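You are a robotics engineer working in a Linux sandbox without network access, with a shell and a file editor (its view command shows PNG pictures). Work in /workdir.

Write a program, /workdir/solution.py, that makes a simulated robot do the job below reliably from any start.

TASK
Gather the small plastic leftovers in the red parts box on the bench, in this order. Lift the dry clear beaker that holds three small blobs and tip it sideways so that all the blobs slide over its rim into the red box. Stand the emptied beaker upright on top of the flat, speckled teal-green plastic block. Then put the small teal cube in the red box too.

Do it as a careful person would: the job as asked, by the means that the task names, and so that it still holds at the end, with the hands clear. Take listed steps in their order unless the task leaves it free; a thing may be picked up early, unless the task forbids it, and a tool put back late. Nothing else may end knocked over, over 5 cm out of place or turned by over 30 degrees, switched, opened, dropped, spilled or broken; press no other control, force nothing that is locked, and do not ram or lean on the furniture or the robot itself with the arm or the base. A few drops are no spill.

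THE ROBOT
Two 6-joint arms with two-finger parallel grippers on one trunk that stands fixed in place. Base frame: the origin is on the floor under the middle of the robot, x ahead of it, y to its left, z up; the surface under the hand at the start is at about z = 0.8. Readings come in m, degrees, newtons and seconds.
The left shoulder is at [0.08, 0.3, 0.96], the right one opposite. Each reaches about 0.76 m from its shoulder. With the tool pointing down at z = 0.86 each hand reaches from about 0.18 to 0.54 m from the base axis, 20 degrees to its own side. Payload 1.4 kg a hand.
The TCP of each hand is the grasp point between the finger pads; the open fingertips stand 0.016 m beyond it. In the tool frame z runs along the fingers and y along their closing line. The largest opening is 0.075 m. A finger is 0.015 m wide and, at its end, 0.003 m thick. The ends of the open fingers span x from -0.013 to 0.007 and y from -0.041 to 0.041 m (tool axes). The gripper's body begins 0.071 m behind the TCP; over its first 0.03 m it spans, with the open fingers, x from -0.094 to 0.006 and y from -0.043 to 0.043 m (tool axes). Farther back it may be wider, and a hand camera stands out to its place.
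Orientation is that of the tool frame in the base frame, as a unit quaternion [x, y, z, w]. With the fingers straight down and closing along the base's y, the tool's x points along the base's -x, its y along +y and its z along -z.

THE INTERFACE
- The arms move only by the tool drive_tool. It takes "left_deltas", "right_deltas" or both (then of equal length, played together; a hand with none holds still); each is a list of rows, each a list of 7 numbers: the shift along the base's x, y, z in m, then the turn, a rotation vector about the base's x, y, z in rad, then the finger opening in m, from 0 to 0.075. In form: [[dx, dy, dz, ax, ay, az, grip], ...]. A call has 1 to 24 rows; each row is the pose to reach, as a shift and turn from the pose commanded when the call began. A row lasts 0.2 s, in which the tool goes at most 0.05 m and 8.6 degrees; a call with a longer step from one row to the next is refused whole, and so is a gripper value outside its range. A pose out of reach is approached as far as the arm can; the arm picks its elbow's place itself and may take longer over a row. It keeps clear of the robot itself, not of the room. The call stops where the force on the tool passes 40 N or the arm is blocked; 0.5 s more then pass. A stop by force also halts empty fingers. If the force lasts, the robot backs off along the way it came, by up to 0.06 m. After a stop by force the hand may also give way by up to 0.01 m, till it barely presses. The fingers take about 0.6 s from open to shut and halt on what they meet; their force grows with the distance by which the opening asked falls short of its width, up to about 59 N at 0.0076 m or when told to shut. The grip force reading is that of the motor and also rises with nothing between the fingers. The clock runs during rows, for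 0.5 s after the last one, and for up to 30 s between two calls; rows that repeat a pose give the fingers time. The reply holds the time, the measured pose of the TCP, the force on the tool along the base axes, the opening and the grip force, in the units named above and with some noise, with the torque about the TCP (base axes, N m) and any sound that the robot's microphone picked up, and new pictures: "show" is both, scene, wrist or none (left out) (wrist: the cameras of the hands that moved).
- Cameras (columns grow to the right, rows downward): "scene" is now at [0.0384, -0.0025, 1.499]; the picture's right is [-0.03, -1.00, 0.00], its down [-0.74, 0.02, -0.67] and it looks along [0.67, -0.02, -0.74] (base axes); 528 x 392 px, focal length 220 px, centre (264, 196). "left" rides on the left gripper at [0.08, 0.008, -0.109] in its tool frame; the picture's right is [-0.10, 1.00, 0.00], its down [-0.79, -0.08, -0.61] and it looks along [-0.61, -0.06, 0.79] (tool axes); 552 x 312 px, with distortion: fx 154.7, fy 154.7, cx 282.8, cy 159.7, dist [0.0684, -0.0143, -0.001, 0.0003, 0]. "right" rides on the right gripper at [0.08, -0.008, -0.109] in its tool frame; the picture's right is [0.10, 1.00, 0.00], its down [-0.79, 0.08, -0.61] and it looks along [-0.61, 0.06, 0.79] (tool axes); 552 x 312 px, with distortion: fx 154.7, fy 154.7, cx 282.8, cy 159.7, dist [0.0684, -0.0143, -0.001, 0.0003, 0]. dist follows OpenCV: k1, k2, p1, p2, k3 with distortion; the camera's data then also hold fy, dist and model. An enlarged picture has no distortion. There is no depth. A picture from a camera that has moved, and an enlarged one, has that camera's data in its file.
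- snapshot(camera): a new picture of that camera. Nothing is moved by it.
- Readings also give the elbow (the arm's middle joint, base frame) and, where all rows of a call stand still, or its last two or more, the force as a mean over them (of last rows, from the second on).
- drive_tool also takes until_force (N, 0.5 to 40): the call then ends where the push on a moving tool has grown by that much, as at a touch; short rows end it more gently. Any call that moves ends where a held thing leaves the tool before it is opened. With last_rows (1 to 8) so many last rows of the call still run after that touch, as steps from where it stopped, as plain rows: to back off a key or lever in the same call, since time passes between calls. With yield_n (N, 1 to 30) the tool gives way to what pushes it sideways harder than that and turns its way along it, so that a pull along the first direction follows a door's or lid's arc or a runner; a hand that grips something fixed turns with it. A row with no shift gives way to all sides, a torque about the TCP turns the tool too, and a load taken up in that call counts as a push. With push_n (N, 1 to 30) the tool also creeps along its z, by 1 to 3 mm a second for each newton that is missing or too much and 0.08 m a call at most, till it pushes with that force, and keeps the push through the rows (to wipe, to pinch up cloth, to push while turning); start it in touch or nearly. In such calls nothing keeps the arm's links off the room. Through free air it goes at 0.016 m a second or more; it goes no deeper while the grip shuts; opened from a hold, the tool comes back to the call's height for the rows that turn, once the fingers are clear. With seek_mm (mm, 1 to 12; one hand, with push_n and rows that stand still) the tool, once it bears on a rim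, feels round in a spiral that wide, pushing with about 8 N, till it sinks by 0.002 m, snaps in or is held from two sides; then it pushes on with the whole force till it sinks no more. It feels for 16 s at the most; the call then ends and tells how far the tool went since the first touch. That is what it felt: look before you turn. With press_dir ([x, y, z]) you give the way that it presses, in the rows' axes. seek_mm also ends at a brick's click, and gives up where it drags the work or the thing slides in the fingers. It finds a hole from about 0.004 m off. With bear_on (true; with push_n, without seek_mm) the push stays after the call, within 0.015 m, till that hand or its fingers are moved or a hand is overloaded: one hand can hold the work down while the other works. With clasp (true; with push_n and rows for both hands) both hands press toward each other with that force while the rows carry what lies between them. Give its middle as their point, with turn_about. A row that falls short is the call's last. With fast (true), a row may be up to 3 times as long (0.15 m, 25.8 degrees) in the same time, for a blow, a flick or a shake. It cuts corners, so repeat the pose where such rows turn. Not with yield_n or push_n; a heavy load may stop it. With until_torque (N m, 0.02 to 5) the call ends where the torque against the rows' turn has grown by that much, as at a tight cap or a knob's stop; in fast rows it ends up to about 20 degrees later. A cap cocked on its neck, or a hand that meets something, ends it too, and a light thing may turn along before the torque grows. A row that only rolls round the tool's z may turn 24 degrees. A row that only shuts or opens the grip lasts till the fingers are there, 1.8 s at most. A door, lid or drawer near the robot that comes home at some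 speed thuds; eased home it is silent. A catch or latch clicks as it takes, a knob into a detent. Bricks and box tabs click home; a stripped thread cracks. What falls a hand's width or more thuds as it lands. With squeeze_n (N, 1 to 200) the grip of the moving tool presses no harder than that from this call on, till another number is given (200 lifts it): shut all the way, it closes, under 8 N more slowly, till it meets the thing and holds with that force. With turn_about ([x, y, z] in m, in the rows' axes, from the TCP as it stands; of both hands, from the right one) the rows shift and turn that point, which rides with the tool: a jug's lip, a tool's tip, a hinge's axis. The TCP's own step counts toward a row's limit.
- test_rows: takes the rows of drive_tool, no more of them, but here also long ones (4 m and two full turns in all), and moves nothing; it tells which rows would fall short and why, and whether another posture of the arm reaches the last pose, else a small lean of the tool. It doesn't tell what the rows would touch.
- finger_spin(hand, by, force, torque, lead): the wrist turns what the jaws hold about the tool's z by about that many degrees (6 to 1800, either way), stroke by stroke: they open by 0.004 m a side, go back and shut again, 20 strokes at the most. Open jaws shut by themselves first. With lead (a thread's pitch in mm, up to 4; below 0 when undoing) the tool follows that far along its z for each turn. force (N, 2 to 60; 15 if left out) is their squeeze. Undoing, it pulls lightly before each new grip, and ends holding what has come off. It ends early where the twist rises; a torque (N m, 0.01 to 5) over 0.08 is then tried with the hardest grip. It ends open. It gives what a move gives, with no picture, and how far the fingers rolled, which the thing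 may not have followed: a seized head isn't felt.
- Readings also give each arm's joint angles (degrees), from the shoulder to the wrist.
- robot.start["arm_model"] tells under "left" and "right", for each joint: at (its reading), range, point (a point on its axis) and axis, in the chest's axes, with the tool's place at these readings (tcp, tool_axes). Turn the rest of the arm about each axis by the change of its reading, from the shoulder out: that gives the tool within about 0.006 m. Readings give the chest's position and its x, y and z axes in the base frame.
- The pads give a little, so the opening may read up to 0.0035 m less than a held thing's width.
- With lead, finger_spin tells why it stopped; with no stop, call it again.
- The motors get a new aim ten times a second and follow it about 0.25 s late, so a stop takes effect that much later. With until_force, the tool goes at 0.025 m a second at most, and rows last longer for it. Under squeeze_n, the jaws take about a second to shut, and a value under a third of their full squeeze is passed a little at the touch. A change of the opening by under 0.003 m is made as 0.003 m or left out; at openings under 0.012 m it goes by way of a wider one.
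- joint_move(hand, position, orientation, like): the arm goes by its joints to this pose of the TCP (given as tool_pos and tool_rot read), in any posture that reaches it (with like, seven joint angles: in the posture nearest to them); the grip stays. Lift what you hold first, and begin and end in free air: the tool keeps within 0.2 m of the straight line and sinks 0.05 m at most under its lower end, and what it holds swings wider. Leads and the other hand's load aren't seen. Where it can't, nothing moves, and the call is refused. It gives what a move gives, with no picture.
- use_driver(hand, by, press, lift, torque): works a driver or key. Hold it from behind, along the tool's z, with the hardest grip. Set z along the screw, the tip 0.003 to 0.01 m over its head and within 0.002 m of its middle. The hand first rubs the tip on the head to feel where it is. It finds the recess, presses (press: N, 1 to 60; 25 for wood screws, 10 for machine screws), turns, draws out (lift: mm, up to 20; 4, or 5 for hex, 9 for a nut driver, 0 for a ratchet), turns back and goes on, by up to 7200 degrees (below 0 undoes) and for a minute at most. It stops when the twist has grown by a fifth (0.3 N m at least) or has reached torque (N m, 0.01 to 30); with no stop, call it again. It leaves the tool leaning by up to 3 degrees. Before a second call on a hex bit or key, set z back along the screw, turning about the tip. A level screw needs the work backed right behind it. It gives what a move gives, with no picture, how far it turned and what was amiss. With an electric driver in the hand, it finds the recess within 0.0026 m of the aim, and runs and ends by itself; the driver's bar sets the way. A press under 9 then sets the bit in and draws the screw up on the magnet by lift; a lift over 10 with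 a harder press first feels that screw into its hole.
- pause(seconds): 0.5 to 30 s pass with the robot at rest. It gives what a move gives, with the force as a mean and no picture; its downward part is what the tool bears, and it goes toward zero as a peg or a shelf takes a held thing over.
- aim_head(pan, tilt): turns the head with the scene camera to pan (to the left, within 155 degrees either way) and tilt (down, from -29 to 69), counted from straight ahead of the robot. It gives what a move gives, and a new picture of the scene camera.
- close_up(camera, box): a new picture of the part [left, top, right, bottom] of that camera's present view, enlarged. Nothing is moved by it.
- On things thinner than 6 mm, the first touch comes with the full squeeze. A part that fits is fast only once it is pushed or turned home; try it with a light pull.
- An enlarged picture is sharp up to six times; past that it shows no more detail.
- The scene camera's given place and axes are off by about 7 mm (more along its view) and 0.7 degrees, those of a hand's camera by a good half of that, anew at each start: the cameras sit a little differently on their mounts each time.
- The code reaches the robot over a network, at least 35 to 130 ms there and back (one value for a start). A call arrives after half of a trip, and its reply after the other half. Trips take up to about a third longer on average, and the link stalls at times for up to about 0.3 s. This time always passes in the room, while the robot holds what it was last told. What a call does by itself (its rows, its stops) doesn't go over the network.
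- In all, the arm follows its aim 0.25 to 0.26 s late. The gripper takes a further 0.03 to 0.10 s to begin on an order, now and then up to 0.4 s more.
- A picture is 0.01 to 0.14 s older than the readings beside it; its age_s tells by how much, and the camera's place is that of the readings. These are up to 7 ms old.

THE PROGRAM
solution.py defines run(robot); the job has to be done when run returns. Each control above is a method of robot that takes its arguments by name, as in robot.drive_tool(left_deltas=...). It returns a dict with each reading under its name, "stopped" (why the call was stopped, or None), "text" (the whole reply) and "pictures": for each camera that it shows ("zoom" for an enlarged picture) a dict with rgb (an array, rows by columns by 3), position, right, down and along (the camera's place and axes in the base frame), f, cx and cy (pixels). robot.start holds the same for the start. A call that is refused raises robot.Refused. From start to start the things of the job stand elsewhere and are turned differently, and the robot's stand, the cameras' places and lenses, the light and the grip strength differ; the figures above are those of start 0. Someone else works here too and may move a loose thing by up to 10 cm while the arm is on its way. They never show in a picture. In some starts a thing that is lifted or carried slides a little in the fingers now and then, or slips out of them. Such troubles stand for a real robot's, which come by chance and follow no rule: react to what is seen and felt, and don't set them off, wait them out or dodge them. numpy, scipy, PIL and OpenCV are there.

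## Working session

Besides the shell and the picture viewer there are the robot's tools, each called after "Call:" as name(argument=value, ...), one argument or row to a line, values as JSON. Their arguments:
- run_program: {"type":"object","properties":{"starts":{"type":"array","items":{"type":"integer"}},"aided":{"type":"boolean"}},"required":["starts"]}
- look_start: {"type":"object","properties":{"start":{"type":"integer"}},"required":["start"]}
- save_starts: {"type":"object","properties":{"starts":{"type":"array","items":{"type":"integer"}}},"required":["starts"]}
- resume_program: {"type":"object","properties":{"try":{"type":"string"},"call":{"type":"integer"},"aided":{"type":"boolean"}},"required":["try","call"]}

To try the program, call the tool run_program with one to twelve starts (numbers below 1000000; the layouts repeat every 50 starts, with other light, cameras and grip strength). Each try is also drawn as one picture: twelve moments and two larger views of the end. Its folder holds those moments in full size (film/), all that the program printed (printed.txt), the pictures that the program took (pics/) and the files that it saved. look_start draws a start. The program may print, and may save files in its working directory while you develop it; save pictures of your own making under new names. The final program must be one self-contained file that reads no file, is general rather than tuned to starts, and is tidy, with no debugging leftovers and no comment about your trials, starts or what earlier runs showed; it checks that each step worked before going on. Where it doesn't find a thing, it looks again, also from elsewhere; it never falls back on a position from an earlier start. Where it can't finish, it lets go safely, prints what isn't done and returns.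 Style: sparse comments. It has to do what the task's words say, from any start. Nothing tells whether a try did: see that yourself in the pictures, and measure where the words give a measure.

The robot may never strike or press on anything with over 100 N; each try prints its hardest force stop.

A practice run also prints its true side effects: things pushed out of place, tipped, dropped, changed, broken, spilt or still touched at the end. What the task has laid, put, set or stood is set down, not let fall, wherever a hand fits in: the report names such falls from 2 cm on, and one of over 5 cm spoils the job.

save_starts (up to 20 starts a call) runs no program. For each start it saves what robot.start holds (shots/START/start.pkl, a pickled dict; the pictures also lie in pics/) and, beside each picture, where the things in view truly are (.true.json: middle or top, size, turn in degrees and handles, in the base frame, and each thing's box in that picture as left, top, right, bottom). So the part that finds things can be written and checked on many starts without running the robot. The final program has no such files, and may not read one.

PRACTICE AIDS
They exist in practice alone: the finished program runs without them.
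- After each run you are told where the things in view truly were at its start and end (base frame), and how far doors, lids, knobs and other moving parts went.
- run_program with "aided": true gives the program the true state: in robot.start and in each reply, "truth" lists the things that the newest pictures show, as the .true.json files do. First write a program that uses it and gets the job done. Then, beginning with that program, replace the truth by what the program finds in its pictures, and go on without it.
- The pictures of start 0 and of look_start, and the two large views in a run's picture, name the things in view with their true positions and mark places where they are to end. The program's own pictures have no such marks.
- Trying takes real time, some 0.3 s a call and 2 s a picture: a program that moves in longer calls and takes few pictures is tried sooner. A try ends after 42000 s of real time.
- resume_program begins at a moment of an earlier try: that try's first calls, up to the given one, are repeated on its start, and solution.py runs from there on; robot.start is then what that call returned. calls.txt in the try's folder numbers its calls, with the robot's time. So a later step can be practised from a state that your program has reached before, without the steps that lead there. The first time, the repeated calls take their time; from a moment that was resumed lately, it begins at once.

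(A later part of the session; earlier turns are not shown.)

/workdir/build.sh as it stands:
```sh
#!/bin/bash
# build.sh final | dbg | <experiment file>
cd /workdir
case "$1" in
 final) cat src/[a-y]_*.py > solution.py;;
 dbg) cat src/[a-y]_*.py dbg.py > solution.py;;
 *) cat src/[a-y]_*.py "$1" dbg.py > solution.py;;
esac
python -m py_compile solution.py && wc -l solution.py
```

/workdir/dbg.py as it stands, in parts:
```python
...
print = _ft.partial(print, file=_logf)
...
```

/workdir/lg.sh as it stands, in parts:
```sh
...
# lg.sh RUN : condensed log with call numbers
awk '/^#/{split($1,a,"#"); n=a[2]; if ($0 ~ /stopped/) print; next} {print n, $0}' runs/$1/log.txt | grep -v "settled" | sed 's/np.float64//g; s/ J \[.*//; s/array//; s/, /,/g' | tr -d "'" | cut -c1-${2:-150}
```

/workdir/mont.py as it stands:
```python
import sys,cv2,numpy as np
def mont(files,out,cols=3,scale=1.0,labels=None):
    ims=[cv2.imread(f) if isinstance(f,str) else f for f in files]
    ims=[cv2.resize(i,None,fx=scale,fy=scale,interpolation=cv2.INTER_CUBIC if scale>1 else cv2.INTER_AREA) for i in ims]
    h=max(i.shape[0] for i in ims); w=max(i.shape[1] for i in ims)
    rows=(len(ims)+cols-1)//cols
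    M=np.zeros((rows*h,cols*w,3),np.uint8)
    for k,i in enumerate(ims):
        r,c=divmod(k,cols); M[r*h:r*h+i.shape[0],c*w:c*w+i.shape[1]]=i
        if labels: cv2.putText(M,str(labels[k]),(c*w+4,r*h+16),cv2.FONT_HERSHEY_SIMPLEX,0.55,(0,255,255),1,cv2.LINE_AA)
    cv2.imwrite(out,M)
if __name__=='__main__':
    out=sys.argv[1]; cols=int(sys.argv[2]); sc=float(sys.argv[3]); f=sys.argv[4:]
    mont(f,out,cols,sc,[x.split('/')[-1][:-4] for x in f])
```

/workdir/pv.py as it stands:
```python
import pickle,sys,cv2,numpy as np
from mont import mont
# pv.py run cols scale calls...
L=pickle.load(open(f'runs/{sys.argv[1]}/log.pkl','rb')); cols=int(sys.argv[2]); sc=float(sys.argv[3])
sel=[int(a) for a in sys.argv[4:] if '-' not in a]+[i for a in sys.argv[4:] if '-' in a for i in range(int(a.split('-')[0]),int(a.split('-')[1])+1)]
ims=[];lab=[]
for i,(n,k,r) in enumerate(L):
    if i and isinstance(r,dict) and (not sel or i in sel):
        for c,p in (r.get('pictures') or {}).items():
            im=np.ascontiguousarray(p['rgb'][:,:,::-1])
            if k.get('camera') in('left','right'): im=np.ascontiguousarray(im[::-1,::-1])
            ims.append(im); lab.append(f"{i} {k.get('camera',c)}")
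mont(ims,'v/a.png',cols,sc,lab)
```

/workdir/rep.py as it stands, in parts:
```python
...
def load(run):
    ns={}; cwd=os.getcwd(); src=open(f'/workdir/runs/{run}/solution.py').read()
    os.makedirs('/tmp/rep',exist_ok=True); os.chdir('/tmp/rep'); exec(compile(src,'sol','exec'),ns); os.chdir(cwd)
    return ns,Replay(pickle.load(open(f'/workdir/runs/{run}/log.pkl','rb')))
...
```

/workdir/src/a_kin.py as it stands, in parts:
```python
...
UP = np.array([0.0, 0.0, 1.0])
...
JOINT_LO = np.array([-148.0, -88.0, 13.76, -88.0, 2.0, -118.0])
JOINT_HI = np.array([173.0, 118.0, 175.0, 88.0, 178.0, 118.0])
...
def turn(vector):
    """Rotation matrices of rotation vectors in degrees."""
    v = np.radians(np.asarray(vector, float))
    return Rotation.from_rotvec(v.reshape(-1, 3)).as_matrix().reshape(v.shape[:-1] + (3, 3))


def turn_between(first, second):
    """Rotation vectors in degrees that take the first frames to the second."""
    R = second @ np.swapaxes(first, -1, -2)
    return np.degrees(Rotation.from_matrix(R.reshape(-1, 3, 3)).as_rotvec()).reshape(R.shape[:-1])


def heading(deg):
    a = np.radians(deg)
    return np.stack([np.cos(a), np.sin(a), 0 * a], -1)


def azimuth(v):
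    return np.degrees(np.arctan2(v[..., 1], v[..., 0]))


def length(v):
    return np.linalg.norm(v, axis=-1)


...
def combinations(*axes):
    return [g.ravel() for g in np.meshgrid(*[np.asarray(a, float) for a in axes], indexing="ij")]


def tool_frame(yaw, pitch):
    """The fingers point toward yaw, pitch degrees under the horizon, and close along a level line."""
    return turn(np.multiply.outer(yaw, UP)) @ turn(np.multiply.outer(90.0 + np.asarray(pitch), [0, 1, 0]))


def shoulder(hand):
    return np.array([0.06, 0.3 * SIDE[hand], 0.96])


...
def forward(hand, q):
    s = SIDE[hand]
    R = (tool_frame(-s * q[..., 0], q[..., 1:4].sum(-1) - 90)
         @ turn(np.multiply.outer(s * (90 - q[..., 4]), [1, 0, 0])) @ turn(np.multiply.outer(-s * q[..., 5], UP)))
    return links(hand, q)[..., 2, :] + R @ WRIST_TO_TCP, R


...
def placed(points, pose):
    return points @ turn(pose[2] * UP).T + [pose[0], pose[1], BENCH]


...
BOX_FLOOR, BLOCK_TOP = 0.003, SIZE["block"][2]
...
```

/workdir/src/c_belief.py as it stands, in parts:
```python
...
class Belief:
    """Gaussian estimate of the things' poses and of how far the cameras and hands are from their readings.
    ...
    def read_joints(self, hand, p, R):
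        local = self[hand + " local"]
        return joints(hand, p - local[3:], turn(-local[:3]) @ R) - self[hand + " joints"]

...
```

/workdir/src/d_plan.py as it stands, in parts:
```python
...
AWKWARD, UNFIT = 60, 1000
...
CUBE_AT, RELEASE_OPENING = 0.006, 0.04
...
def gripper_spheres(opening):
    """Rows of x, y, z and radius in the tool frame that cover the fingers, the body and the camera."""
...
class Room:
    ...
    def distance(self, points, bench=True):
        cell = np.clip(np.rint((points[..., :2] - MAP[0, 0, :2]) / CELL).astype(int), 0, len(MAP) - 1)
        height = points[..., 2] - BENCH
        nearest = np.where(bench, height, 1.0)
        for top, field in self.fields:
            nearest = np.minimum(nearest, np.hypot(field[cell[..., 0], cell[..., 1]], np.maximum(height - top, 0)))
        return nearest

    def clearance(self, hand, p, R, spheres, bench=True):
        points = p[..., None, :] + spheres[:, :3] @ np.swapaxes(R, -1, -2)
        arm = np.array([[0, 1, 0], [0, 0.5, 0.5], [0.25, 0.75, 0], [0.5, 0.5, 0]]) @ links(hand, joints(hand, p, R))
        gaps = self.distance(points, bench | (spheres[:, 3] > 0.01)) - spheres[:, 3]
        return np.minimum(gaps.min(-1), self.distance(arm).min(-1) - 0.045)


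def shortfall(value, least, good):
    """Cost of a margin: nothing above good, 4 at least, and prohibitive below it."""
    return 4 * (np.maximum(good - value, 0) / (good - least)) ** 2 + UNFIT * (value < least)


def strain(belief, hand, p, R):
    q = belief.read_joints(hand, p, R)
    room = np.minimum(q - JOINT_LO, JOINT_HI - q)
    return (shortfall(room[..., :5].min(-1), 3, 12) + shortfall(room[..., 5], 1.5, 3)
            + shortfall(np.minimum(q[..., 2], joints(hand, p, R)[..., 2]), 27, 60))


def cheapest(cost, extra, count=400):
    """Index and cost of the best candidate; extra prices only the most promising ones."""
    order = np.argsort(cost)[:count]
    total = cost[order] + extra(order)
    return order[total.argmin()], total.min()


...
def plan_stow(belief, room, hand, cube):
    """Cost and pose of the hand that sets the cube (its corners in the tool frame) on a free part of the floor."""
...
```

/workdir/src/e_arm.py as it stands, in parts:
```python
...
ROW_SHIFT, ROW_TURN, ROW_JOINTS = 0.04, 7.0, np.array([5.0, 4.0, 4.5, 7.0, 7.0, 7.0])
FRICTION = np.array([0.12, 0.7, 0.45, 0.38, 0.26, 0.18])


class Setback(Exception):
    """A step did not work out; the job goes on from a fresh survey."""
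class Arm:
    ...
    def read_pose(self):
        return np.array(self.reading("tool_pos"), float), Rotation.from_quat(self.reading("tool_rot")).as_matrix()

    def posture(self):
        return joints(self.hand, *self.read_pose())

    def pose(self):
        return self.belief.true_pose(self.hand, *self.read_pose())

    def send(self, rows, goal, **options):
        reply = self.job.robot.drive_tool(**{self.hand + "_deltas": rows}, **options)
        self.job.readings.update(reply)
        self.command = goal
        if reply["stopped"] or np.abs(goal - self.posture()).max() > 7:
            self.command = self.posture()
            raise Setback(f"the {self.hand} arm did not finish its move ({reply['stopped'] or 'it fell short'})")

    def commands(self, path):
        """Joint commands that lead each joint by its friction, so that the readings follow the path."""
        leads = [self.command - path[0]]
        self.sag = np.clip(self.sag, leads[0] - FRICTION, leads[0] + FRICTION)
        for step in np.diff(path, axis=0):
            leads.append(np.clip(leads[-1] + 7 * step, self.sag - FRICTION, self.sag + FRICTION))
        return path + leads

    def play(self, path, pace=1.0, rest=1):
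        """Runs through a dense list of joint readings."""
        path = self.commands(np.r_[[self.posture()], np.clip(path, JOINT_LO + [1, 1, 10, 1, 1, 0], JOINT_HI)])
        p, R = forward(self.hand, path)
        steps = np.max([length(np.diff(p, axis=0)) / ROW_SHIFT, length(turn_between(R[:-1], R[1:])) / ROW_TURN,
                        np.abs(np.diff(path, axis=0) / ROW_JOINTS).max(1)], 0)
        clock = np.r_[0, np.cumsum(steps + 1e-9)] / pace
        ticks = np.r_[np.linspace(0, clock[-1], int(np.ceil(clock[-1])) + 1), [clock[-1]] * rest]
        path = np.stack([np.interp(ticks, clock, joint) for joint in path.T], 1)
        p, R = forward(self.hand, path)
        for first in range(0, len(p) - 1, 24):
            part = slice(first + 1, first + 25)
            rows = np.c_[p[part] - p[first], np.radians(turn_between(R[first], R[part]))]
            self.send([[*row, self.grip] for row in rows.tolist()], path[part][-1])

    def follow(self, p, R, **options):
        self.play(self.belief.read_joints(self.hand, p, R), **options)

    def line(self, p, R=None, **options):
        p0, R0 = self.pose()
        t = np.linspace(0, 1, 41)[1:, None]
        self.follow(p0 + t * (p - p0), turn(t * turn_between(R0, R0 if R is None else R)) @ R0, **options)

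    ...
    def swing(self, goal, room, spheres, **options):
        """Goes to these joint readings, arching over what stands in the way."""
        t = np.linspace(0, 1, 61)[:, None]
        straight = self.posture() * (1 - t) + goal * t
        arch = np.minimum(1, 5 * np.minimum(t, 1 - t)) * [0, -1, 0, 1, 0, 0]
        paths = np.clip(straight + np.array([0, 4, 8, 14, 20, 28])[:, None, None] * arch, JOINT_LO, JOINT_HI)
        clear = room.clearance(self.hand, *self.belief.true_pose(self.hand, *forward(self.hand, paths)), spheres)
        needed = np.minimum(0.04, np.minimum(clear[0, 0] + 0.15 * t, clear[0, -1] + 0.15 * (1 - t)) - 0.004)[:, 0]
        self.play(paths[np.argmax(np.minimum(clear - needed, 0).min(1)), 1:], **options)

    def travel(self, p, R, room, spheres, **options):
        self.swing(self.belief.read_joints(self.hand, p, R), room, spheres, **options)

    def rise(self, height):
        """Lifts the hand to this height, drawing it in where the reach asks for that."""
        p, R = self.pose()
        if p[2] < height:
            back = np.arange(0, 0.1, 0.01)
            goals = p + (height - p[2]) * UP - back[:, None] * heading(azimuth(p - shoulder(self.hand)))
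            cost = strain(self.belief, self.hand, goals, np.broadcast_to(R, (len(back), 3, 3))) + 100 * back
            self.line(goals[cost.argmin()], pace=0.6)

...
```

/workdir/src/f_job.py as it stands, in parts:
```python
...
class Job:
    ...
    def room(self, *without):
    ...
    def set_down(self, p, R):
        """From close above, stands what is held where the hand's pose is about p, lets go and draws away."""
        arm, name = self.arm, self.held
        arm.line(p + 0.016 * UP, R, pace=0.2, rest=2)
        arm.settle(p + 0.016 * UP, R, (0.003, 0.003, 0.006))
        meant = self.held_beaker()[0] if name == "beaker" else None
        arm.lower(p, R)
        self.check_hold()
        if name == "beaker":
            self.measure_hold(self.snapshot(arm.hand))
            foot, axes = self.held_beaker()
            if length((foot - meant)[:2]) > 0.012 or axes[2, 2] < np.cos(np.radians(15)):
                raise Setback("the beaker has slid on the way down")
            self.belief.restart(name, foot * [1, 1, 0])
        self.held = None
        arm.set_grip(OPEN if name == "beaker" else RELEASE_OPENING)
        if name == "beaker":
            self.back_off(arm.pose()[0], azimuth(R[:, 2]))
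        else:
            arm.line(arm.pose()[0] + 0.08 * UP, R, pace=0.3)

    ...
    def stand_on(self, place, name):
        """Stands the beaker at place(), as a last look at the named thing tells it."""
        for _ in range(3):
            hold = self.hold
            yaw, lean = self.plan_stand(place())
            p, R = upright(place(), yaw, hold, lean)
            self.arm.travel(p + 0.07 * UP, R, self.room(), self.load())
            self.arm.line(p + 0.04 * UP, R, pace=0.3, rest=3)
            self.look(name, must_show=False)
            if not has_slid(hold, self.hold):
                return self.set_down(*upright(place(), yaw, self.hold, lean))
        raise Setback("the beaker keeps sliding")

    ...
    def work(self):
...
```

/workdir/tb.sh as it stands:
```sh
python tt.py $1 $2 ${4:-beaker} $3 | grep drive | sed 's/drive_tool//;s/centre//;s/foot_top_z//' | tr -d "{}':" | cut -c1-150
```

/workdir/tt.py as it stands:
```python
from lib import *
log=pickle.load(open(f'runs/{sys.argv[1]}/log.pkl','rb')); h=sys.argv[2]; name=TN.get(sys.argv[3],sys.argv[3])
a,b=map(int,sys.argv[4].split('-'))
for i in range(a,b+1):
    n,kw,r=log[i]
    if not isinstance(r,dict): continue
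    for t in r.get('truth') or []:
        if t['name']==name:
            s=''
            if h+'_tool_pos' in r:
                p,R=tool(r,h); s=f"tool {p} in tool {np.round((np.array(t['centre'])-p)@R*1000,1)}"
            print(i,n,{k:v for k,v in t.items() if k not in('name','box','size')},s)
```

```bash
cd /workdir && cat > t26.py <<'E'
import rep,sys,numpy as np
np.set_printoptions(precision=1,suppress=True,linewidth=200)
ns,rb=rep.load(sys.argv[1]); a,b=map(int,sys.argv[2].split('-'))
A=ns['Arm']; f=A.send; cum={}
def send(s,rows,goal,**k):
    c0=s.command.copy()
    try: f(s,rows,goal,**k)
    finally:
        r=rb.log[rb.i][2]
        cum.setdefault(s.hand,np.array(rb.start[s.hand+'_tool_pos'])); cum[s.hand]=cum[s.hand]+rows[-1][:3]
        if a<=rb.i<=b: print(rb.i,'goal',goal,'post',s.posture(),'read',np.delete(r[s.hand+'_joint angles'],2)[1:4],'cmd-read',(ns['forward'](s.hand,goal)[0]-s.read_pose()[0])*1e3,'cum-read',(cum[s.hand]-s.read_pose()[0])*1e3, r['text'][:0])
        if rb.i>b: raise KeyboardInterrupt
A.send=send
try: ns['Job'](rb).work()
except KeyboardInterrupt: pass
E
export OMP_NUM_THREADS=1 OPENBLAS_NUM_THREADS=1; python t26.py 013_start31 34-68; python - <<'E'
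import pickle
L=pickle.load(open('/workdir/runs/013_start31/log.pkl','rb'))
for i in (40,43,44,50): print(i,L[i][2]['text'][:330].replace('\n',' '))
E
```

```text
35 goal [  9.9957  29.9464  73.2008  23.6167  84.0678 -42.5034] post [ 10.0691  31.3247  72.8834  25.2923  83.9896 -42.6645] read [31.3 72.9 25.2] cmd-read [ 2.9242 -0.3754 16.012 ] cum-read [ 2.9242 -0.3754 16.012 ] 
38 goal [68.7336 46.4389 46.5599 33.2432 88.183  -1.3749] post [68.7167 46.5483 46.4444 34.4385 87.8601 -1.7922] read [46.5 46.7 34.3] cmd-read [1.6318 2.9978 3.7679] cum-read [1.6318 2.9978 3.7679] 
40 goal [55.0647 73.7466 23.1774 20.5056 89.4386 -0.4366] post [55.2895 72.0977 24.1865 18.5181 88.8492 -0.6313] read [72.2 24.  18.7] cmd-read [  1.2788  -5.8361 -19.0732] cum-read [  1.2788  -5.8361 -19.0732] 
41 goal [55.03   68.6305 31.7762 11.1973 89.4978 -0.7966] post [55.2105 70.8451 30.5256 13.4792 89.4325 -0.7798] read [70.9 30.3 13.6] cmd-read [ 4.2785  1.8003 25.3383] cum-read [ 4.2785  1.8003 25.3383] 
43 goal [55.5889 75.947  24.1106 20.2564 89.2971 -0.1884] post [55.4672 76.2042 20.863  18.0438 89.2586 -0.3503] read [75.9 21.5 17.7] cmd-read [ -8.5088  -9.6717 -29.4136] cum-read [ -8.5088  -9.6717 -29.4136] 
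44 goal [55.6953 76.5043 27.0075 23.9909 89.2703 -0.5484] post [55.5783 73.7942 25.887  16.0286 89.3004 -0.3819] read [74.  25.4 16.3] cmd-read [-17.9615 -23.7796 -66.2322] cum-read [-17.9615 -23.7796 -66.2322] 
46 goal [55.5934 52.2165 45.8298 17.9236 89.3136 -0.3745] post [55.6095 54.7684 50.6615 23.893  89.3255 -0.4323] read [54.7 50.7 23.8] cmd-read [17.4019 25.2276 83.4435] cum-read [-0.5596  1.4481 17.2113] 
47 goal [-25.1183 -22.5519 111.0683  19.2056  90.5081   0.3432] post [-31.5298 -17.7458 113.635   25.8909  84.6282  -2.981 ] read [-17.7 113.6  25.9] cmd-read [19.015  20.7985 72.7394] cum-read [ 1.0535 -2.981   6.5072] 
50 goal [ 54.8212  34.0321  58.4474  25.6398 111.9689  18.6807] post [ 53.0438  32.6656  67.7839  29.9319 105.5655  20.949 ] read [32.6 67.9 29.8] cmd-read [20.8683 26.0552 70.2721] cum-read [2.9068 2.2756 4.0398] 
52 goal [-24.9903 -21.4172 115.0494  23.6246  90.0074   0.0065] post [-24.1897 -20.8865 114.7523  24.6742  90.9501   0.9249] read [-20.9 114.9  24.6] cmd-read [-0.4352 -3.1744  4.4167] cum-read [ 2.4715 -0.8988  8.4566] 
55 goal [41.7135 48.2928 43.1519 36.8751 89.7719 -0.1064] post [41.7928 47.1891 45.0618 35.5996 90.1142  0.8337] read [47.3 44.9 35.7] cmd-read [ 1.2781  0.3467 -1.6207] cum-read [4.1849 2.6223 2.4191] 
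57 goal [54.8365 70.5138 21.8501 32.1527 87.6264 -1.3877] post [54.5551 69.4085 23.5471 30.6165 87.8684 -0.6297] read [69.6 23.3 30.8] cmd-read [-3.7872  0.7214 -5.0942] cum-read [-0.8804  2.997  -1.0543] 
58 goal [55.1971 66.1959 25.9085 22.8851 88.2468 -1.0277] post [54.9094 68.1796 23.6852 24.1418 88.2355 -0.4432] read [68.6 22.8 24.6] cmd-read [-2.9735  1.1112 10.9046] cum-read [-0.0667  3.3868 14.9444] 
60 goal [55.9325 61.5536 40.4753 11.8173 89.2195 -0.3711] post [55.6677 64.0114 38.6812 13.5605 89.1542 -0.0149] read [63.9 39.  13.3] cmd-read [-1.922   2.1513 21.352 ] cum-read [ 0.9848  4.4269 25.3918] 
61 goal [55.7495 61.0795 39.5753 11.3307 89.2737 -0.1472] post [55.5693 63.0767 38.6279 12.3582 89.3805  0.0914] read [63.2 38.4 12.5] cmd-read [-1.7452  1.623  20.1433] cum-read [ 1.1615  3.8986 24.1831] 
62 goal [55.9325 62.4784 39.2169 12.0744 88.7537 -0.0295] post [55.704  63.0564 38.6678 12.6252 89.0417  0.3858] read [63.1 38.6 12.7] cmd-read [-2.6789  2.0034  4.5366] cum-read [0.2278 4.279  8.5765] 
64 goal [55.9325 62.4784 39.2169 12.0744 88.7537 -0.0295] post [55.7774 63.2788 38.1906 12.1708 89.1337  0.3358] read [63.2 38.4 12. ] cmd-read [-3.3789 -0.0966  1.8366] cum-read [-0.4722  2.179   5.8765] 
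65 goal [55.9556 50.7    60.1681  2.618  88.9166  0.0573] post [55.742  52.1654 59.2299  2.1995 89.0169  0.3774] read [52.2 59.3  2.1] cmd-read [-4.1905 -1.587   7.9648] cum-read [-1.2837  0.6886 12.0047] 
66 goal [55.9556 50.7    60.1681  2.618  88.9166  0.0573] post [55.7821 52.1805 59.2347  2.1952 89.1932  0.4229] read [52.2 59.3  2.1] cmd-read [-4.1905 -1.587   8.1648] cum-read [-1.2837  0.6886 12.2047] 
67 goal [56.0237 37.2226 77.7408 -2.1445 89.3933  0.3135] post [55.9341 38.5007 76.9396 -2.6569 89.6007  0.6696] read [38.5 76.9 -2.7] cmd-read [-3.5122 -2.8454  5.545 ] cum-read [-0.6054 -0.5698  9.5848] 
68 goal [56.0237 36.1828 74.0328  1.726  89.3933  0.3135] post [55.7945 37.6094 73.8243  0.435  89.4132  0.7709] read [37.6 73.8  0.5] cmd-read [-4.5345 -2.6914  9.0002] cum-read [-1.6278 -0.4158 13.04  ] 
40 time_s: 75.5 left_tool_pos: [0.3263, 0.4232, 1.0709] left_tool_rot: [-0.209, 0.942, 0.055, 0.256] left_wrist_force: [0.7, 0.4, 0.2] left_ft_torque: [0.0, 0.01, 0.01] left_finger_gap: 0.075 left_grasp_force: 0.0 left_joint angles: [-24.9, -10.6, 0.0, 95.6, 64.7, 89.9, 0.2] left_elbow: [0.0339, 0.2881, 1.219] right_tool_pos: [0.46
43 time_s: 83.5 left_tool_pos: [0.3263, 0.4232, 1.0709] left_tool_rot: [-0.209, 0.942, 0.055, 0.256] left_wrist_force: [0.8, -0.2, 0.4] left_mean force: [0.39, 0.0, 0.31] left_ft_torque: [-0.01, 0.02, -0.01] left_finger_gap: 0.075 left_grasp_force: 0.1 left_joint angles: [-24.9, -10.6, 0.0, 95.6, 64.7, 89.9, 0.2] left_elbow: [0.033
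44 time_s: 86.0 left_tool_pos: [0.3263, 0.4232, 1.0709] left_tool_rot: [-0.209, 0.942, 0.055, 0.256] left_wrist_force: [0.5, 0.3, -0.4] left_mean force: [0.23, -0.11, 0.43] left_ft_torque: [-0.01, 0.02, 0.0] left_finger_gap: 0.075 left_grasp_force: 0.0 left_joint angles: [-24.9, -10.6, 0.0, 95.6, 64.7, 89.9, 0.2] left_elbow: [0.033
50 time_s: 101.3 left_tool_pos: [0.3263, 0.4232, 1.0708] left_tool_rot: [-0.209, 0.942, 0.055, 0.256] left_wrist_force: [1.0, -0.6, 0.8] left_mean force: [0.26, 0.2, 0.49] left_ft_torque: [-0.01, 0.04, 0.01] left_finger_gap: 0.075 left_grasp_force: 0.2 left_joint angles: [-24.9, -10.6, 0.0, 95.6, 64.7, 89.9, 0.2] left_elbow: [0.033
```

```bash
cd /workdir && cat > t27.py <<'E'
import rep,sys,glob,pickle,numpy as np
np.set_printoptions(precision=1,suppress=True,linewidth=200)
out=[]
for d in sorted(glob.glob('runs/'+sys.argv[1]+'_start*')):
    ns,rb=rep.load(d[5:]); A=ns['Arm']; J=ns['Job']; sags=[]
    f=A.commands
    def commands(s,path):
        r=f(s,path); sags.append(np.r_[s.sag,s.job.held=='beaker']); return r
    A.commands=commands
    g=J.back_off
    def T(i):
        t={}
        for n,k,r in rb.log[:i+1]:
            if isinstance(r,dict):
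                for x in r.get('truth') or []: t[x['name']]=x
        return t
    def back_off(j,p,yaw):
        t=T(rb.i-1); t2=T(rb.i+2); H=ns['turn'](yaw*ns['UP'])[:2,:2]
        c=lambda t,n:np.array(t[n]['centre'][:2])
        print(d[5:],'belief blk-true',(j.belief['block'][:2]-c(t,'printed block'))@H*1e3,'belief bk-blk',(j.belief['beaker'][:2]-j.belief['block'][:2])@H*1e3,'true before',(c(t,'lab beaker')-c(t,'printed block'))@H*1e3,'tilt',t['lab beaker'].get('tilt'),'after',(c(t2,'lab beaker')-c(t2,'printed block'))@H*1e3,'hold',j.hold.at*1e3,round(j.hold.pitch))
        return g(j,p,yaw)
    J.back_off=back_off
    def stop(*a): raise KeyboardInterrupt
    J.take_cube=stop
    try: J(rb).work()
    except KeyboardInterrupt: pass
    if 'start31' not in d: out+=sags
out=np.array(out); print(np.percentile(out[:,:6],[0,1,5,50,95,99,100],axis=0))
E
export OMP_NUM_THREADS=1 OPENBLAS_NUM_THREADS=1; time python t27.py 013
```

```text
013_start10 belief blk-true [-6.6645 -4.8058] belief bk-blk [ 3.5279 -1.1063] true before [ 4.9598 -0.633 ] tilt 1 after [ 5.8293 -0.1392] hold [-2.3588 -0.     63.5893] 32
013_start12 belief blk-true [-4.0434  4.8646] belief bk-blk [ 1.6371 -0.1315] true before [ 2.2488 -2.2232] tilt 2 after [ 4.9372 -3.1023] hold [ 1.2372  0.     64.3396] 37
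013_start13 belief blk-true [4.561  9.2246] belief bk-blk [ 1.6361 -0.5133] true before [12.3323  2.8131] tilt 2 after [13.7062  2.4778] hold [ 1.4128 -0.     62.3839] 40
013_start31 belief blk-true [-1.8921 15.1808] belief bk-blk [1.0296 1.7198] true before [-8.1233  6.5584] tilt 13 after [8.2963 2.0422] hold [-9.0457 -0.     81.5915] 39
013_start32 belief blk-true [-4.7891  5.6451] belief bk-blk [5.2516 0.2787] true before [ 4.1966 -1.5456] tilt 2 after [ 6.2948 -2.3184] hold [-0.0367 -0.     65.0709] 28
013_start36 belief blk-true [-6.2092  5.9518] belief bk-blk [ 1.8747 -0.1396] true before [4.2412 0.1115] tilt 2 after [4.2412 0.1115] hold [ 4.7075  0.     63.7843] 33
013_start4 belief blk-true [  5.156  -12.0294] belief bk-blk [3.2034 0.6361] true before [ 3.0311 -2.7951] tilt 2 after [ 4.4159 -3.0822] hold [-1.4763 -0.     57.3061] 33
013_start6 belief blk-true [11.8803  6.582 ] belief bk-blk [ 5.1444 -0.6073] true before [ 4.0902 -2.8759] tilt 4 after [ 6.3014 -3.2082] hold [-3.3501 -0.     62.4703] 31
013_start7 belief blk-true [-2.3233  3.3154] belief bk-blk [3.8892 0.3956] true before [4.2883 1.2691] tilt 2 after [5.7017 1.221 ] hold [-1.3538  0.     62.2215] 30
013_start9 belief blk-true [3.0934 0.7915] belief bk-blk [ 2.4858 -0.2189] true before [3.5971 0.2461] tilt 0 after [3.5971 0.2461] hold [-1.0183 -0.     63.7331] 28
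[[-0.44   -1.1697 -1.6283 -1.8848 -1.4421 -1.261 ]
 [-0.3109 -0.8751 -1.2848 -1.8723 -1.2165 -0.771 ]
 [-0.2356 -0.708  -0.6986 -1.5584 -0.4812 -0.3705]
 [ 0.      0.     -0.0733 -0.2374  0.      0.    ]
 [ 0.2198  0.3064  0.266   0.4217  0.6621  0.4362]
 [ 0.4381  0.6816  0.7584  0.6036  1.2728  0.746 ]
 [ 0.4557  0.7356  2.2962  0.8142  1.4754  0.8249]]
real	1m44.640s
user	1m41.394s
sys	0m4.353s
```

```bash
cd /workdir && sed -n '/== stand_beaker/,/== take_cube/p' runs/013_start13/log.txt | sed 's/np.float64//g' | cut -c1-160 | head -24; ./tb.sh 013_start13 left 36-50 | head -12; python pv.py 013_start13 3 1 36-48
```

```text
== stand_beaker
#41 t82.5 r n18 d[-305.3  426.7   11.3] p[0.2526, 0.2487, 0.9888] q[71 44 48 45 89 -5] F[-2.0, -5.9, -3.0] gap 0.0676 25.9 
#42 snapshot
  glass [0.1 0.1 0.1] tilt 10.7 clarity 0.49
  hold [-0.  -0.  62.5] 39.9
  agree {'block': [1.0, 0.0, 36.0]} J [-0.4  1.3 -0.7  2.8 -1.2  2.2] L [-0.1  0.1  0.  -1.2 -1.5 -2.7]
#43 t84.8 r n5 d[145.7   1.  -14.1] p[0.3996, 0.2503, 0.9738] q[59 52 46 29 91 -2] F[1.7, 2.8, 0.5] gap 0.0676 26.0 
#44 t87.2 r n9 d[ -2.9   2.  -23.6] p[0.3993, 0.2528, 0.9468] q[59 52 52 22 91 -2] F[1.9, 2.6, 0.2] gap 0.0676 25.5 
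#45 snapshot
  glass [ 0.4  0.1 -0.3] tilt 0.7 clarity 0.56
  hold [-0.4 -0.  62.8] 40.0
  agree {'block': [0.91, 0.0, 22.0]} J [-0.5  1.2 -0.8  2.8 -1.4  2.1] L [-0.2  0.2 -0.1 -0.7 -5.1  0. ]
#46 t90.0 r n8 d[ -3.6   7.4 -40.8] p[0.3955, 0.2609, 0.916] q[60 54 54 18 92 -2] F[-0.2, 0.5, 1.1] gap 0.0676 26.5 
  settled [-0.   1.2 -1. ] side 0.6 [0.  0.  0.1]
#47 t91.9 r n6 d[ 2.4 -1.6  6.6] p[0.3964, 0.2593, 0.9095] q[60 54 55 17 92 -2] F[3.4, 3.5, -0.6] gap 0.0676 25.9 
#48 t93.9 r n7 d[ -3.2   1.3 -16. ] p[0.3957, 0.2616, 0.9073] q[60 54 56 16 92 -2] F[1.5, 1.3, 0.8] gap 0.0676 25.9 
#49 t95.6 r n5 d[ 2.1 -3.1 -9.2] p[0.3973, 0.2614, 0.9069] q[60 54 56 15 92 -2] F[-2.4, -5.2, 1.0] gap 0.0676 25.7 
#50 snapshot
  glass [-1.8  0.3  0.4] tilt 1.0 clarity 0.6
  hold [ 1.4 -0.  62.4] 40.1
#51 t97.8 r n5 d[0. 0. 0.] p[0.3976, 0.2613, 0.9068] q[60 54 56 15 92 -2] F[-0.4, -1.3, 2.2] gap 0.0752 0.0 
#52 t102.2 r n19 d[-16.7 -25.7  18.1] p[0.3809, 0.235, 0.9039] q[60 47 71  9 92 -2] F[4.4, 5.8, 0.6] gap 0.0752 0.0 
#53 t104.7 r n9 d[-21.8 -38.8  28.3] p[0.3589, 0.1955, 0.9342] q[60 34 85  7 92 -2] F[2.6, 5.6, -0.6] gap 0.0752 0.1 
#54 t106.3 r n5 d[-1.  -1.8 66.3] p[0.3584, 0.1946, 0.9966] q[59 31 76 19 91 -2] F[-0.2, 1.5, -1.0] gap 0.0752 0.0 
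36   [0.565, -0.171, 0.953], yaw -82.0, tilt 53,  [0.888, 1.018] tool [0.3268 0.4268 1.0713] in tool [  91.6 -642.7   81.3]
38   [0.561, -0.183, 0.96], yaw -77.0, tilt 31,  [0.896, 1.025] tool [0.3267 0.4268 1.0713] in tool [  95.6 -651.9   70.9]
41   [0.254, 0.235, 0.953], yaw -89.0, tilt 10,  [0.899, 1.008] tool [0.3267 0.4268 1.0713] in tool [ 186.6 -143.1   28.1]
43   [0.402, 0.243, 0.937], yaw -105.0, tilt 2,  [0.888, 0.986] tool [0.3267 0.4268 1.0713] in tool [  75.6 -198.8  110.7]
44   [0.403, 0.244, 0.91], yaw -105.0, tilt 2,  [0.86, 0.959] tool [0.3267 0.4268 1.0713] in tool [  88.  -198.4  134.7]
46   [0.4, 0.25, 0.879], yaw -105.0, tilt 2,  [0.83, 0.928] tool [0.3267 0.4268 1.0713] in tool [ 103.7 -191.8  161.5]
47   [0.399, 0.249, 0.872], yaw -105.0, tilt 1,  [0.823, 0.921] tool [0.3267 0.4268 1.0713] in tool [ 108.4 -192.3  166.9]
48   [0.4, 0.251, 0.871], yaw -105.0, tilt 2,  [0.821, 0.92] tool [0.3267 0.4268 1.0713] in tool [ 107.3 -190.9  168.6]
49   [0.401, 0.252, 0.871], yaw -105.0, tilt 2,  [0.821, 0.92] tool [0.3267 0.4268 1.0713] in tool [ 106.2 -190.4  169.3]
```

View /workdir/v/a.png

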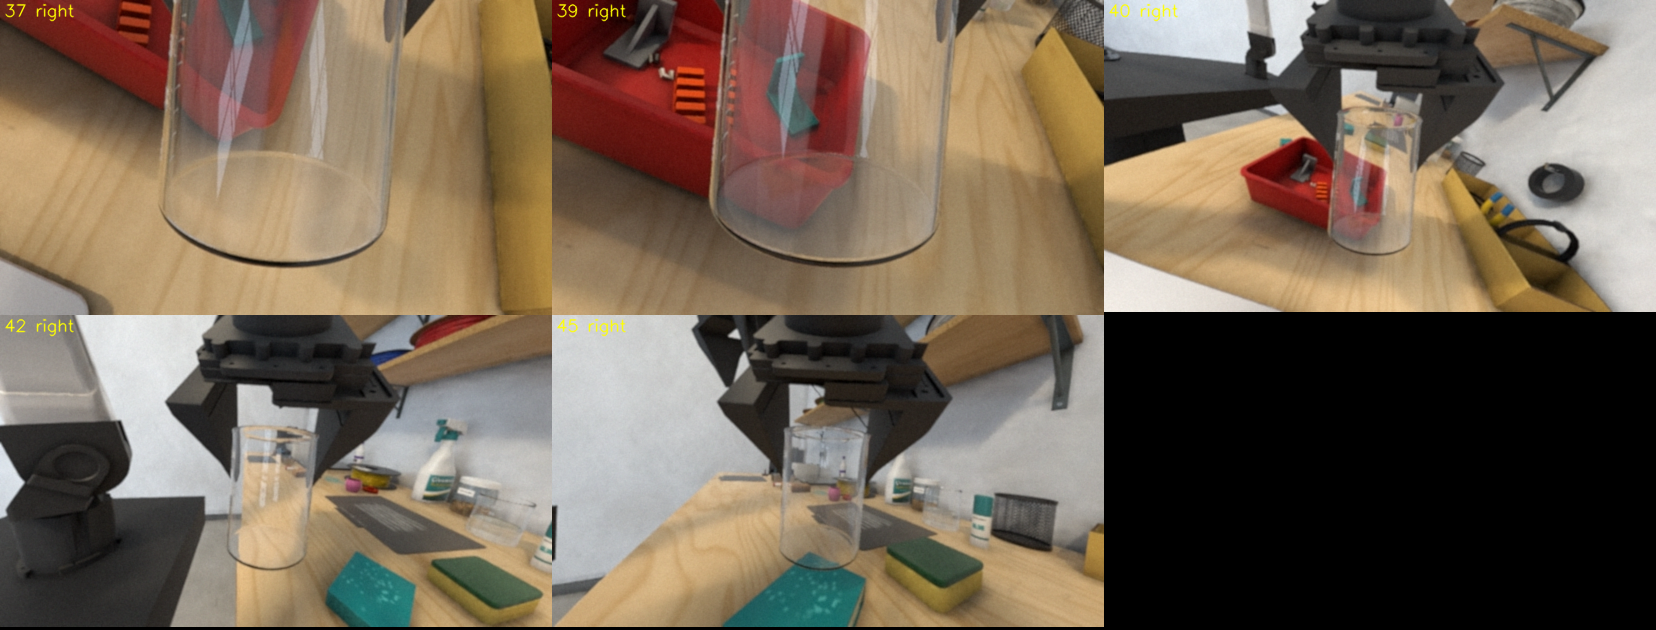

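```bash
cd /workdir && cp -r src src_v3 && cat ed.py && cat > /tmp/e1.py <<'E'
import sys; sys.path.insert(0,'/workdir')
from ed import *
f='src/e_arm.py'
s=open(f).read()
a=s.index('    def send('); b=s.index('    def follow(')
s=s[:a]+'''    def send(self, rows, goal, **options):
        reply = self.job.robot.drive_tool(**{self.hand + "_deltas": rows}, **options)
        self.job.readings.update(reply)
        self.command = self.posture() if reply["stopped"] else goal
        lead = goal - self.posture()
        if reply["stopped"] or np.abs(lead).max() > 7:
            self.sag = np.zeros(6)
            raise Setback(f"the {self.hand} arm did not finish its move ({reply['stopped'] or 'it fell short'})")
        self.sag = np.clip(self.sag, lead - FRICTION, lead + FRICTION)

    def commands(self, path):
        """Joint commands that lead each joint by its friction, so that the readings follow the path."""
        drawn_in = np.outer(np.maximum(LEAST_ELBOW - path[:, 2], 0), [0, -0.5, 1, -0.5, 0, 0])
        path = np.r_[[self.posture()], np.clip(path + drawn_in, JOINT_LO + 1, JOINT_HI - 1)]
        leads = [self.command - path[0]]
        for step in np.diff(path, axis=0):
            leads.append(np.clip(leads[-1] + 7 * step, self.sag - FRICTION, self.sag + FRICTION))
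        return (path + leads)[1:]

    def play(self, commands, pace=1.0, rest=1):
        """Runs through a dense list of joint commands."""
        path = np.r_[[self.command], commands]
        p, R = forward(self.hand, path)
        steps = np.max([length(np.diff(p, axis=0)) / ROW_SHIFT, length(turn_between(R[:-1], R[1:])) / ROW_TURN,
                        np.abs(np.diff(path, axis=0) / ROW_JOINTS).max(1)], 0)
        clock = np.r_[0, np.cumsum(steps + 1e-9)] / pace
        ticks = np.r_[np.linspace(0, clock[-1], int(np.ceil(clock[-1])) + 1), [clock[-1]] * rest]
        path = np.stack([np.interp(ticks, clock, joint) for joint in path.T], 1)
        p, R = forward(self.hand, path)
        for first in range(0, len(p) - 1, 24):
            part = slice(first + 1, first + 25)
            rows = np.c_[p[part] - p[first], np.radians(turn_between(R[first], R[part]))]
            self.send([[*row, self.grip] for row in rows.tolist()], path[part][-1])

'''+s[b:]
s=s.replace("self.play(self.belief.read_joints(self.hand, p, R), **options)","self.play(self.commands(self.belief.read_joints(self.hand, p, R)), **options)")
s=s.replace("self.play(paths[np.argmax(np.minimum(clear - needed, 0).min(1)), 1:], **options)","self.play(self.commands(paths[np.argmax(np.minimum(clear - needed, 0).min(1)), 1:]), **options)")
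a=s.index('    def rise(')
s=s[:a]+'''    def above(self, p, R, height):
        """The point this high over p, drawn in where the reach asks for that."""
        back = np.arange(0, 0.1, 0.005)
        goals = p + height * UP - back[:, None] * heading(azimuth(p - shoulder(self.hand)))
        return goals[np.argmin(strain(self.belief, self.hand, goals, np.stack([R] * len(back))) + 100 * back)]

    def rise(self, height):
        p, R = self.pose()
        if p[2] < height:
            self.line(self.above(p, R, height - p[2]), pace=0.6)

    def lower(self, depth, step=0.004):
        """Goes straight down in short steps until the hand stays behind because its load is borne."""
        p, R = self.pose()
        drops = step / 4 * np.arange(1, 4 * int(depth / step) + 1)
        path = self.commands(self.belief.read_joints(self.hand, p - np.outer(drops, UP), np.stack([R] * len(drops))))
        heights = [np.inf, p[2]]
        for commands in path.reshape(-1, 4, 6):
            self.play(commands, pace=0.15, rest=1)
            heights.append(self.pose()[0][2])
            if heights[-3] - heights[-1] < 0.7 * step:
                return
        raise Setback(f"the {self.hand} hand finds nothing to set its load on")

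    def set_grip(self, opening, **options):
        self.grip, self.sag = opening, np.zeros(6)
        self.send([[0.0] * 6 + [opening]] * 5, self.command, **options)
'''
s=s.replace("FRICTION = np.array([0.12, 0.7, 0.45, 0.38, 0.26, 0.18])\n","FRICTION = np.array([0.12, 0.7, 0.45, 0.38, 0.26, 0.18])\nLEAST_ELBOW = 25.0\n")
open(f,'w').write(s)
f='src/f_job.py'
s=open(f).read()
s=s.replace("arm.lower(p, R)","arm.lower(0.06)")
s=s.replace('''            self.arm.travel(p + 0.07 * UP, R, self.room(), self.load())
            self.arm.line(p + 0.04 * UP, R, pace=0.3, rest=3)
''','''            self.arm.travel(self.arm.above(p, R, 0.07), R, self.room(), self.load())
            self.arm.line(self.arm.above(p, R, 0.04), R, pace=0.3, rest=3)
''')
open(f,'w').write(s)
E
python /tmp/e1.py; cat > t28.py <<'E'
import rep,sys,glob,pickle,numpy as np
out={}
for run in ['013_start%d'%s for s in (31,32,36,10,12,4)]:
    ns,rb=rep.load(run); f=ns['plan_stow']; J=ns['Job']; g=J.stow_cube
    def stow(j):
        def ps(b,room,hand,cube):
            out[run]=dict(x=b.x.copy(),hand=hand,cube=cube,contents=j.contents.copy(),clutter=j.clutter.copy(),standing=j.standing,base=b.beaker_base); raise KeyboardInterrupt
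        ns['plan_stow']=ps; g(j)
    J.stow_cube=stow
    try: J(rb).work()
    except KeyboardInterrupt: pass
pickle.dump(out,open('stow.pkl','wb')); print(list(out))
E
export OMP_NUM_THREADS=1 OPENBLAS_NUM_THREADS=1; python t28.py; cat t22.py
```

```text
def sub(path, old, new, n=1):
    s=open(path).read(); assert s.count(old)>=1,(path,old[:60]); open(path,'w').write(s.replace(old,new) if n==0 else s.replace(old,new,n))
def between(path,a,b,new):
    s=open(path).read(); i=s.index(a); j=s.index(b,i) if b else len(s); open(path,'w').write(s[:i]+new+s[j:])
['013_start31', '013_start32', '013_start36', '013_start10', '013_start12', '013_start4']
from t7 import *
rng=np.random.default_rng(1); what=sys.argv[1]; bad=0;n=0;costs=[]
for s in range(40):
    th=json.load(open(f'shots/{s}/pics/000_scene.true.json'))['things']; T0=truth(th); lx=[t for t in th if t['name']=='laptop'][0]['centre'][0]
    for k in range(int(sys.argv[2])):
        T=dict(T0); b=Belief()
        H=heights(T,th,('cube',) if what=='cube' else ())
        if what=='cube': H[length((MAP-np.r_[T['block'][:2],0])[...,:2])<0.039]=BLOCK_TOP+RIM
        room=Room(H)
        while True:
            q=T0[what]+np.r_[rng.uniform(.04,.1)*heading(rng.uniform(0,360))[:2],0]
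            pts=placed(SHAPE['cube'] if what=='cube' else cylinder(.035,(0,)),q)*[1,1,0]+[0,0,BENCH]
            if room.distance(pts,bench=False).min()>.008 and q[0]>lx-.22 and reach_to(q)<max(reach_to(T0[what]),.6)+.02: break
        T[what]=q
        for m in THINGS: b.restart(m,T[m])
        if what=='cube': c=min(plan_pick(b,room,h)[0] for h in SIDE)
        else: c=min(plan_grasp(b,room,h,Hd,np.r_[q[:2],BENCH],q[2])[0] for h in SIDE for Hd in HOLDS)
        n+=1; costs.append(c)
        if c>=UNFIT: bad+=1; print(s,np.round(q,3),'gap',round(room.distance(pts,bench=False).min(),3),'to box',np.round(unplaced(np.r_[q[:2],BENCH],T['box'])[:2],3),'to block',np.round(unplaced(np.r_[q[:2],BENCH],T['block'])[:2],3),round(c))
print(bad,n,np.percentile(costs,[50,90,97]))
```

```bash
cd /workdir && cat > t29.py <<'E'
from lib import *
S=pickle.load(open('stow.pkl','rb'))
def stow2(belief, room, hand, cube, rolls):
    box = belief["box"]
    radial = azimuth(np.append(box[:2], 0) - shoulder(hand))
    yaw,pitch,roll=combinations(radial + np.arange(-75, 76, 15), np.arange(35, 91, 7),rolls)
    R0 = tool_frame(yaw, pitch) @ turn(np.outer(roll,UP))
    spheres = gripper_spheres(RELEASE_OPENING)
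    tips=spheres[spheres[:,3]<0.01,:3]
    low=np.minimum((cube@np.swapaxes(R0,1,2))[...,2].min(1),(tips@np.swapaxes(R0,1,2))[...,2].min(1)+0.002)
    x, y, lift, k = combinations(np.linspace(-0.045, 0.045, 10), np.linspace(-0.07, 0.07, 15),(0, 0.007, 0.014, 0.024),range(len(yaw)))
    k=k.astype(int); R=R0[k]; mid=(R0@cube.mean(0))[k]
    p = placed(np.c_[x, y, BOX_FLOOR + lift - low[k]], box) - mid * [1, 1, 0]
    fall=lift-low[k]+mid[:,2]-0.0125
    beside = room.distance(placed(np.c_[x, y, BOX_FLOOR + lift + 0.008], box), bench=False) - 0.016
    cost = shortfall(beside, 0.002, 0.014) + 600 * fall + ((pitch[k] - 75) / 40) ** 2+(roll[k]/40)**2
    keep=np.flatnonzero(cost<UNFIT); p,R,cost=p[keep],R[keep],cost[keep]
    path, R = np.stack([p, p + 0.035 * UP, p + 0.085 * UP]), np.stack([R] * 3)
    cost += strain(belief, hand, path, R).max(0)
    i, c = cheapest(cost, lambda i: shortfall(room.clearance(hand, path[:, i], R[:, i], spheres, bench=False).min(0), 0.003, 0.016), 30000)
    j=keep[i]
    return dict(cost=round(c,1),rank=int((cost<cost[i]).sum()),lift=lift[j],fall=round(fall[j],3),pitch=pitch[k[j]],roll=roll[k[j]],dyaw=round(yaw[k[j]]-radial),xy=(round(x[j],3),round(y[j],3)),clear=round(room.clearance(hand, path[:, i], R[:, i], spheres, bench=False).min(),4),elbow=round(belief.read_joints(hand,path[2,i],R[0,i])[2]))
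for run,s in S.items():
    j=Job.__new__(Job); j.belief=Belief(); j.belief.x=s['x']; j.belief.beaker_base=s['base']; j.contents=s['contents']; j.clutter=s['clutter']; j.standing=s['standing']
    room=j.room(); print(run,s['hand'],np.round(s['cube'].mean(0)*1e3),np.round(j.belief['box'],2), round(plan_stow(j.belief,room,s['hand'],s['cube'])[0],1))
    for rolls in ([0],[-60,-30,0,30,60]):
        t=time.time(); print('   ',str(stow2(j.belief,room,s['hand'],s['cube'],rolls)).replace('np.float64','').replace("'",""),round(time.time()-t,1))
E
export OMP_NUM_THREADS=1 OPENBLAS_NUM_THREADS=1; python t29.py
```

```text
013_start31 right [-2.  0. 10.] [  0.7   -0.07 177.01] 19.9
    {cost: (23.0), rank: 31, lift: (0.024), fall: (0.029), pitch: (35.0), roll: (0.0), dyaw: -15, xy: ((0.005), (0.03)), clear: (0.005), elbow: 53} 0.2
    {cost: (23.0), rank: 241, lift: (0.024), fall: (0.029), pitch: (35.0), roll: (0.0), dyaw: -15, xy: ((0.005), (0.03)), clear: (0.005), elbow: 53} 1.4
013_start32 right [-2.  0.  7.] [ 0.73 -0.14 59.51] 18.8
    {cost: (21.8), rank: 107, lift: (0.024), fall: (0.029), pitch: (35.0), roll: (0.0), dyaw: 0, xy: ((0.005), (0.03)), clear: (0.0091), elbow: 44} 0.5
    {cost: (18.3), rank: 382, lift: (0.007), fall: (0.015), pitch: (35.0), roll: (30.0), dyaw: 0, xy: ((0.035), (0.04)), clear: (0.0042), elbow: 39} 1.4
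013_start36 right [-3. -0. 10.] [  0.75  -0.16 106.81] 18.7
    {cost: (21.8), rank: 50, lift: (0.024), fall: (0.029), pitch: (35.0), roll: (0.0), dyaw: 0, xy: ((-0.025), (0.04)), clear: (0.008), elbow: 54} 0.3
    {cost: (21.1), rank: 399, lift: (0.014), fall: (0.023), pitch: (35.0), roll: (30.0), dyaw: 15, xy: ((0.035), (0.01)), clear: (0.007), elbow: 28} 1.2
013_start10 right [-2.  0.  9.] [  0.67  -0.09 132.8 ] 9.2
    {cost: (11.8), rank: 331, lift: (0.007), fall: (0.011), pitch: (49.0), roll: (0.0), dyaw: 0, xy: ((-0.035), (0.04)), clear: (0.004), elbow: 42} 0.6
    {cost: (8.9), rank: 157, lift: (0.0), fall: (0.008), pitch: (42.0), roll: (-30.0), dyaw: -15, xy: ((-0.035), (0.04)), clear: (0.005), elbow: 61} 1.3
013_start12 right [-3.  0.  8.] [  0.62  -0.14 111.81] 7.3
    {cost: (10.1), rank: 462, lift: (0.0), fall: (0.004), pitch: (49.0), roll: (0.0), dyaw: 15, xy: ((0.025), (-0.02)), clear: (0.0042), elbow: 55} 0.4
    {cost: (8.7), rank: 743, lift: (0.0), fall: (0.008), pitch: (42.0), roll: (-30.0), dyaw: 60, xy: ((0.035), (0.0)), clear: (0.0069), elbow: 50} 1.5
013_start4 left [-2.  0.  9.] [  0.56  -0.07 168.86] 6.6
    {cost: (9.5), rank: 55, lift: (0.0), fall: (0.005), pitch: (42.0), roll: (0.0), dyaw: 15, xy: ((-0.045), (0.0)), clear: (0.008), elbow: 32} 0.2
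    {cost: (9.3), rank: 89, lift: (0.0), fall: (0.009), pitch: (35.0), roll: (-30.0), dyaw: 15, xy: ((-0.045), (0.0)), clear: (0.0095), elbow: 60} 1.0
```

```bash
cd /workdir && ./build.sh dbg
```

```text
1504 solution.py
```

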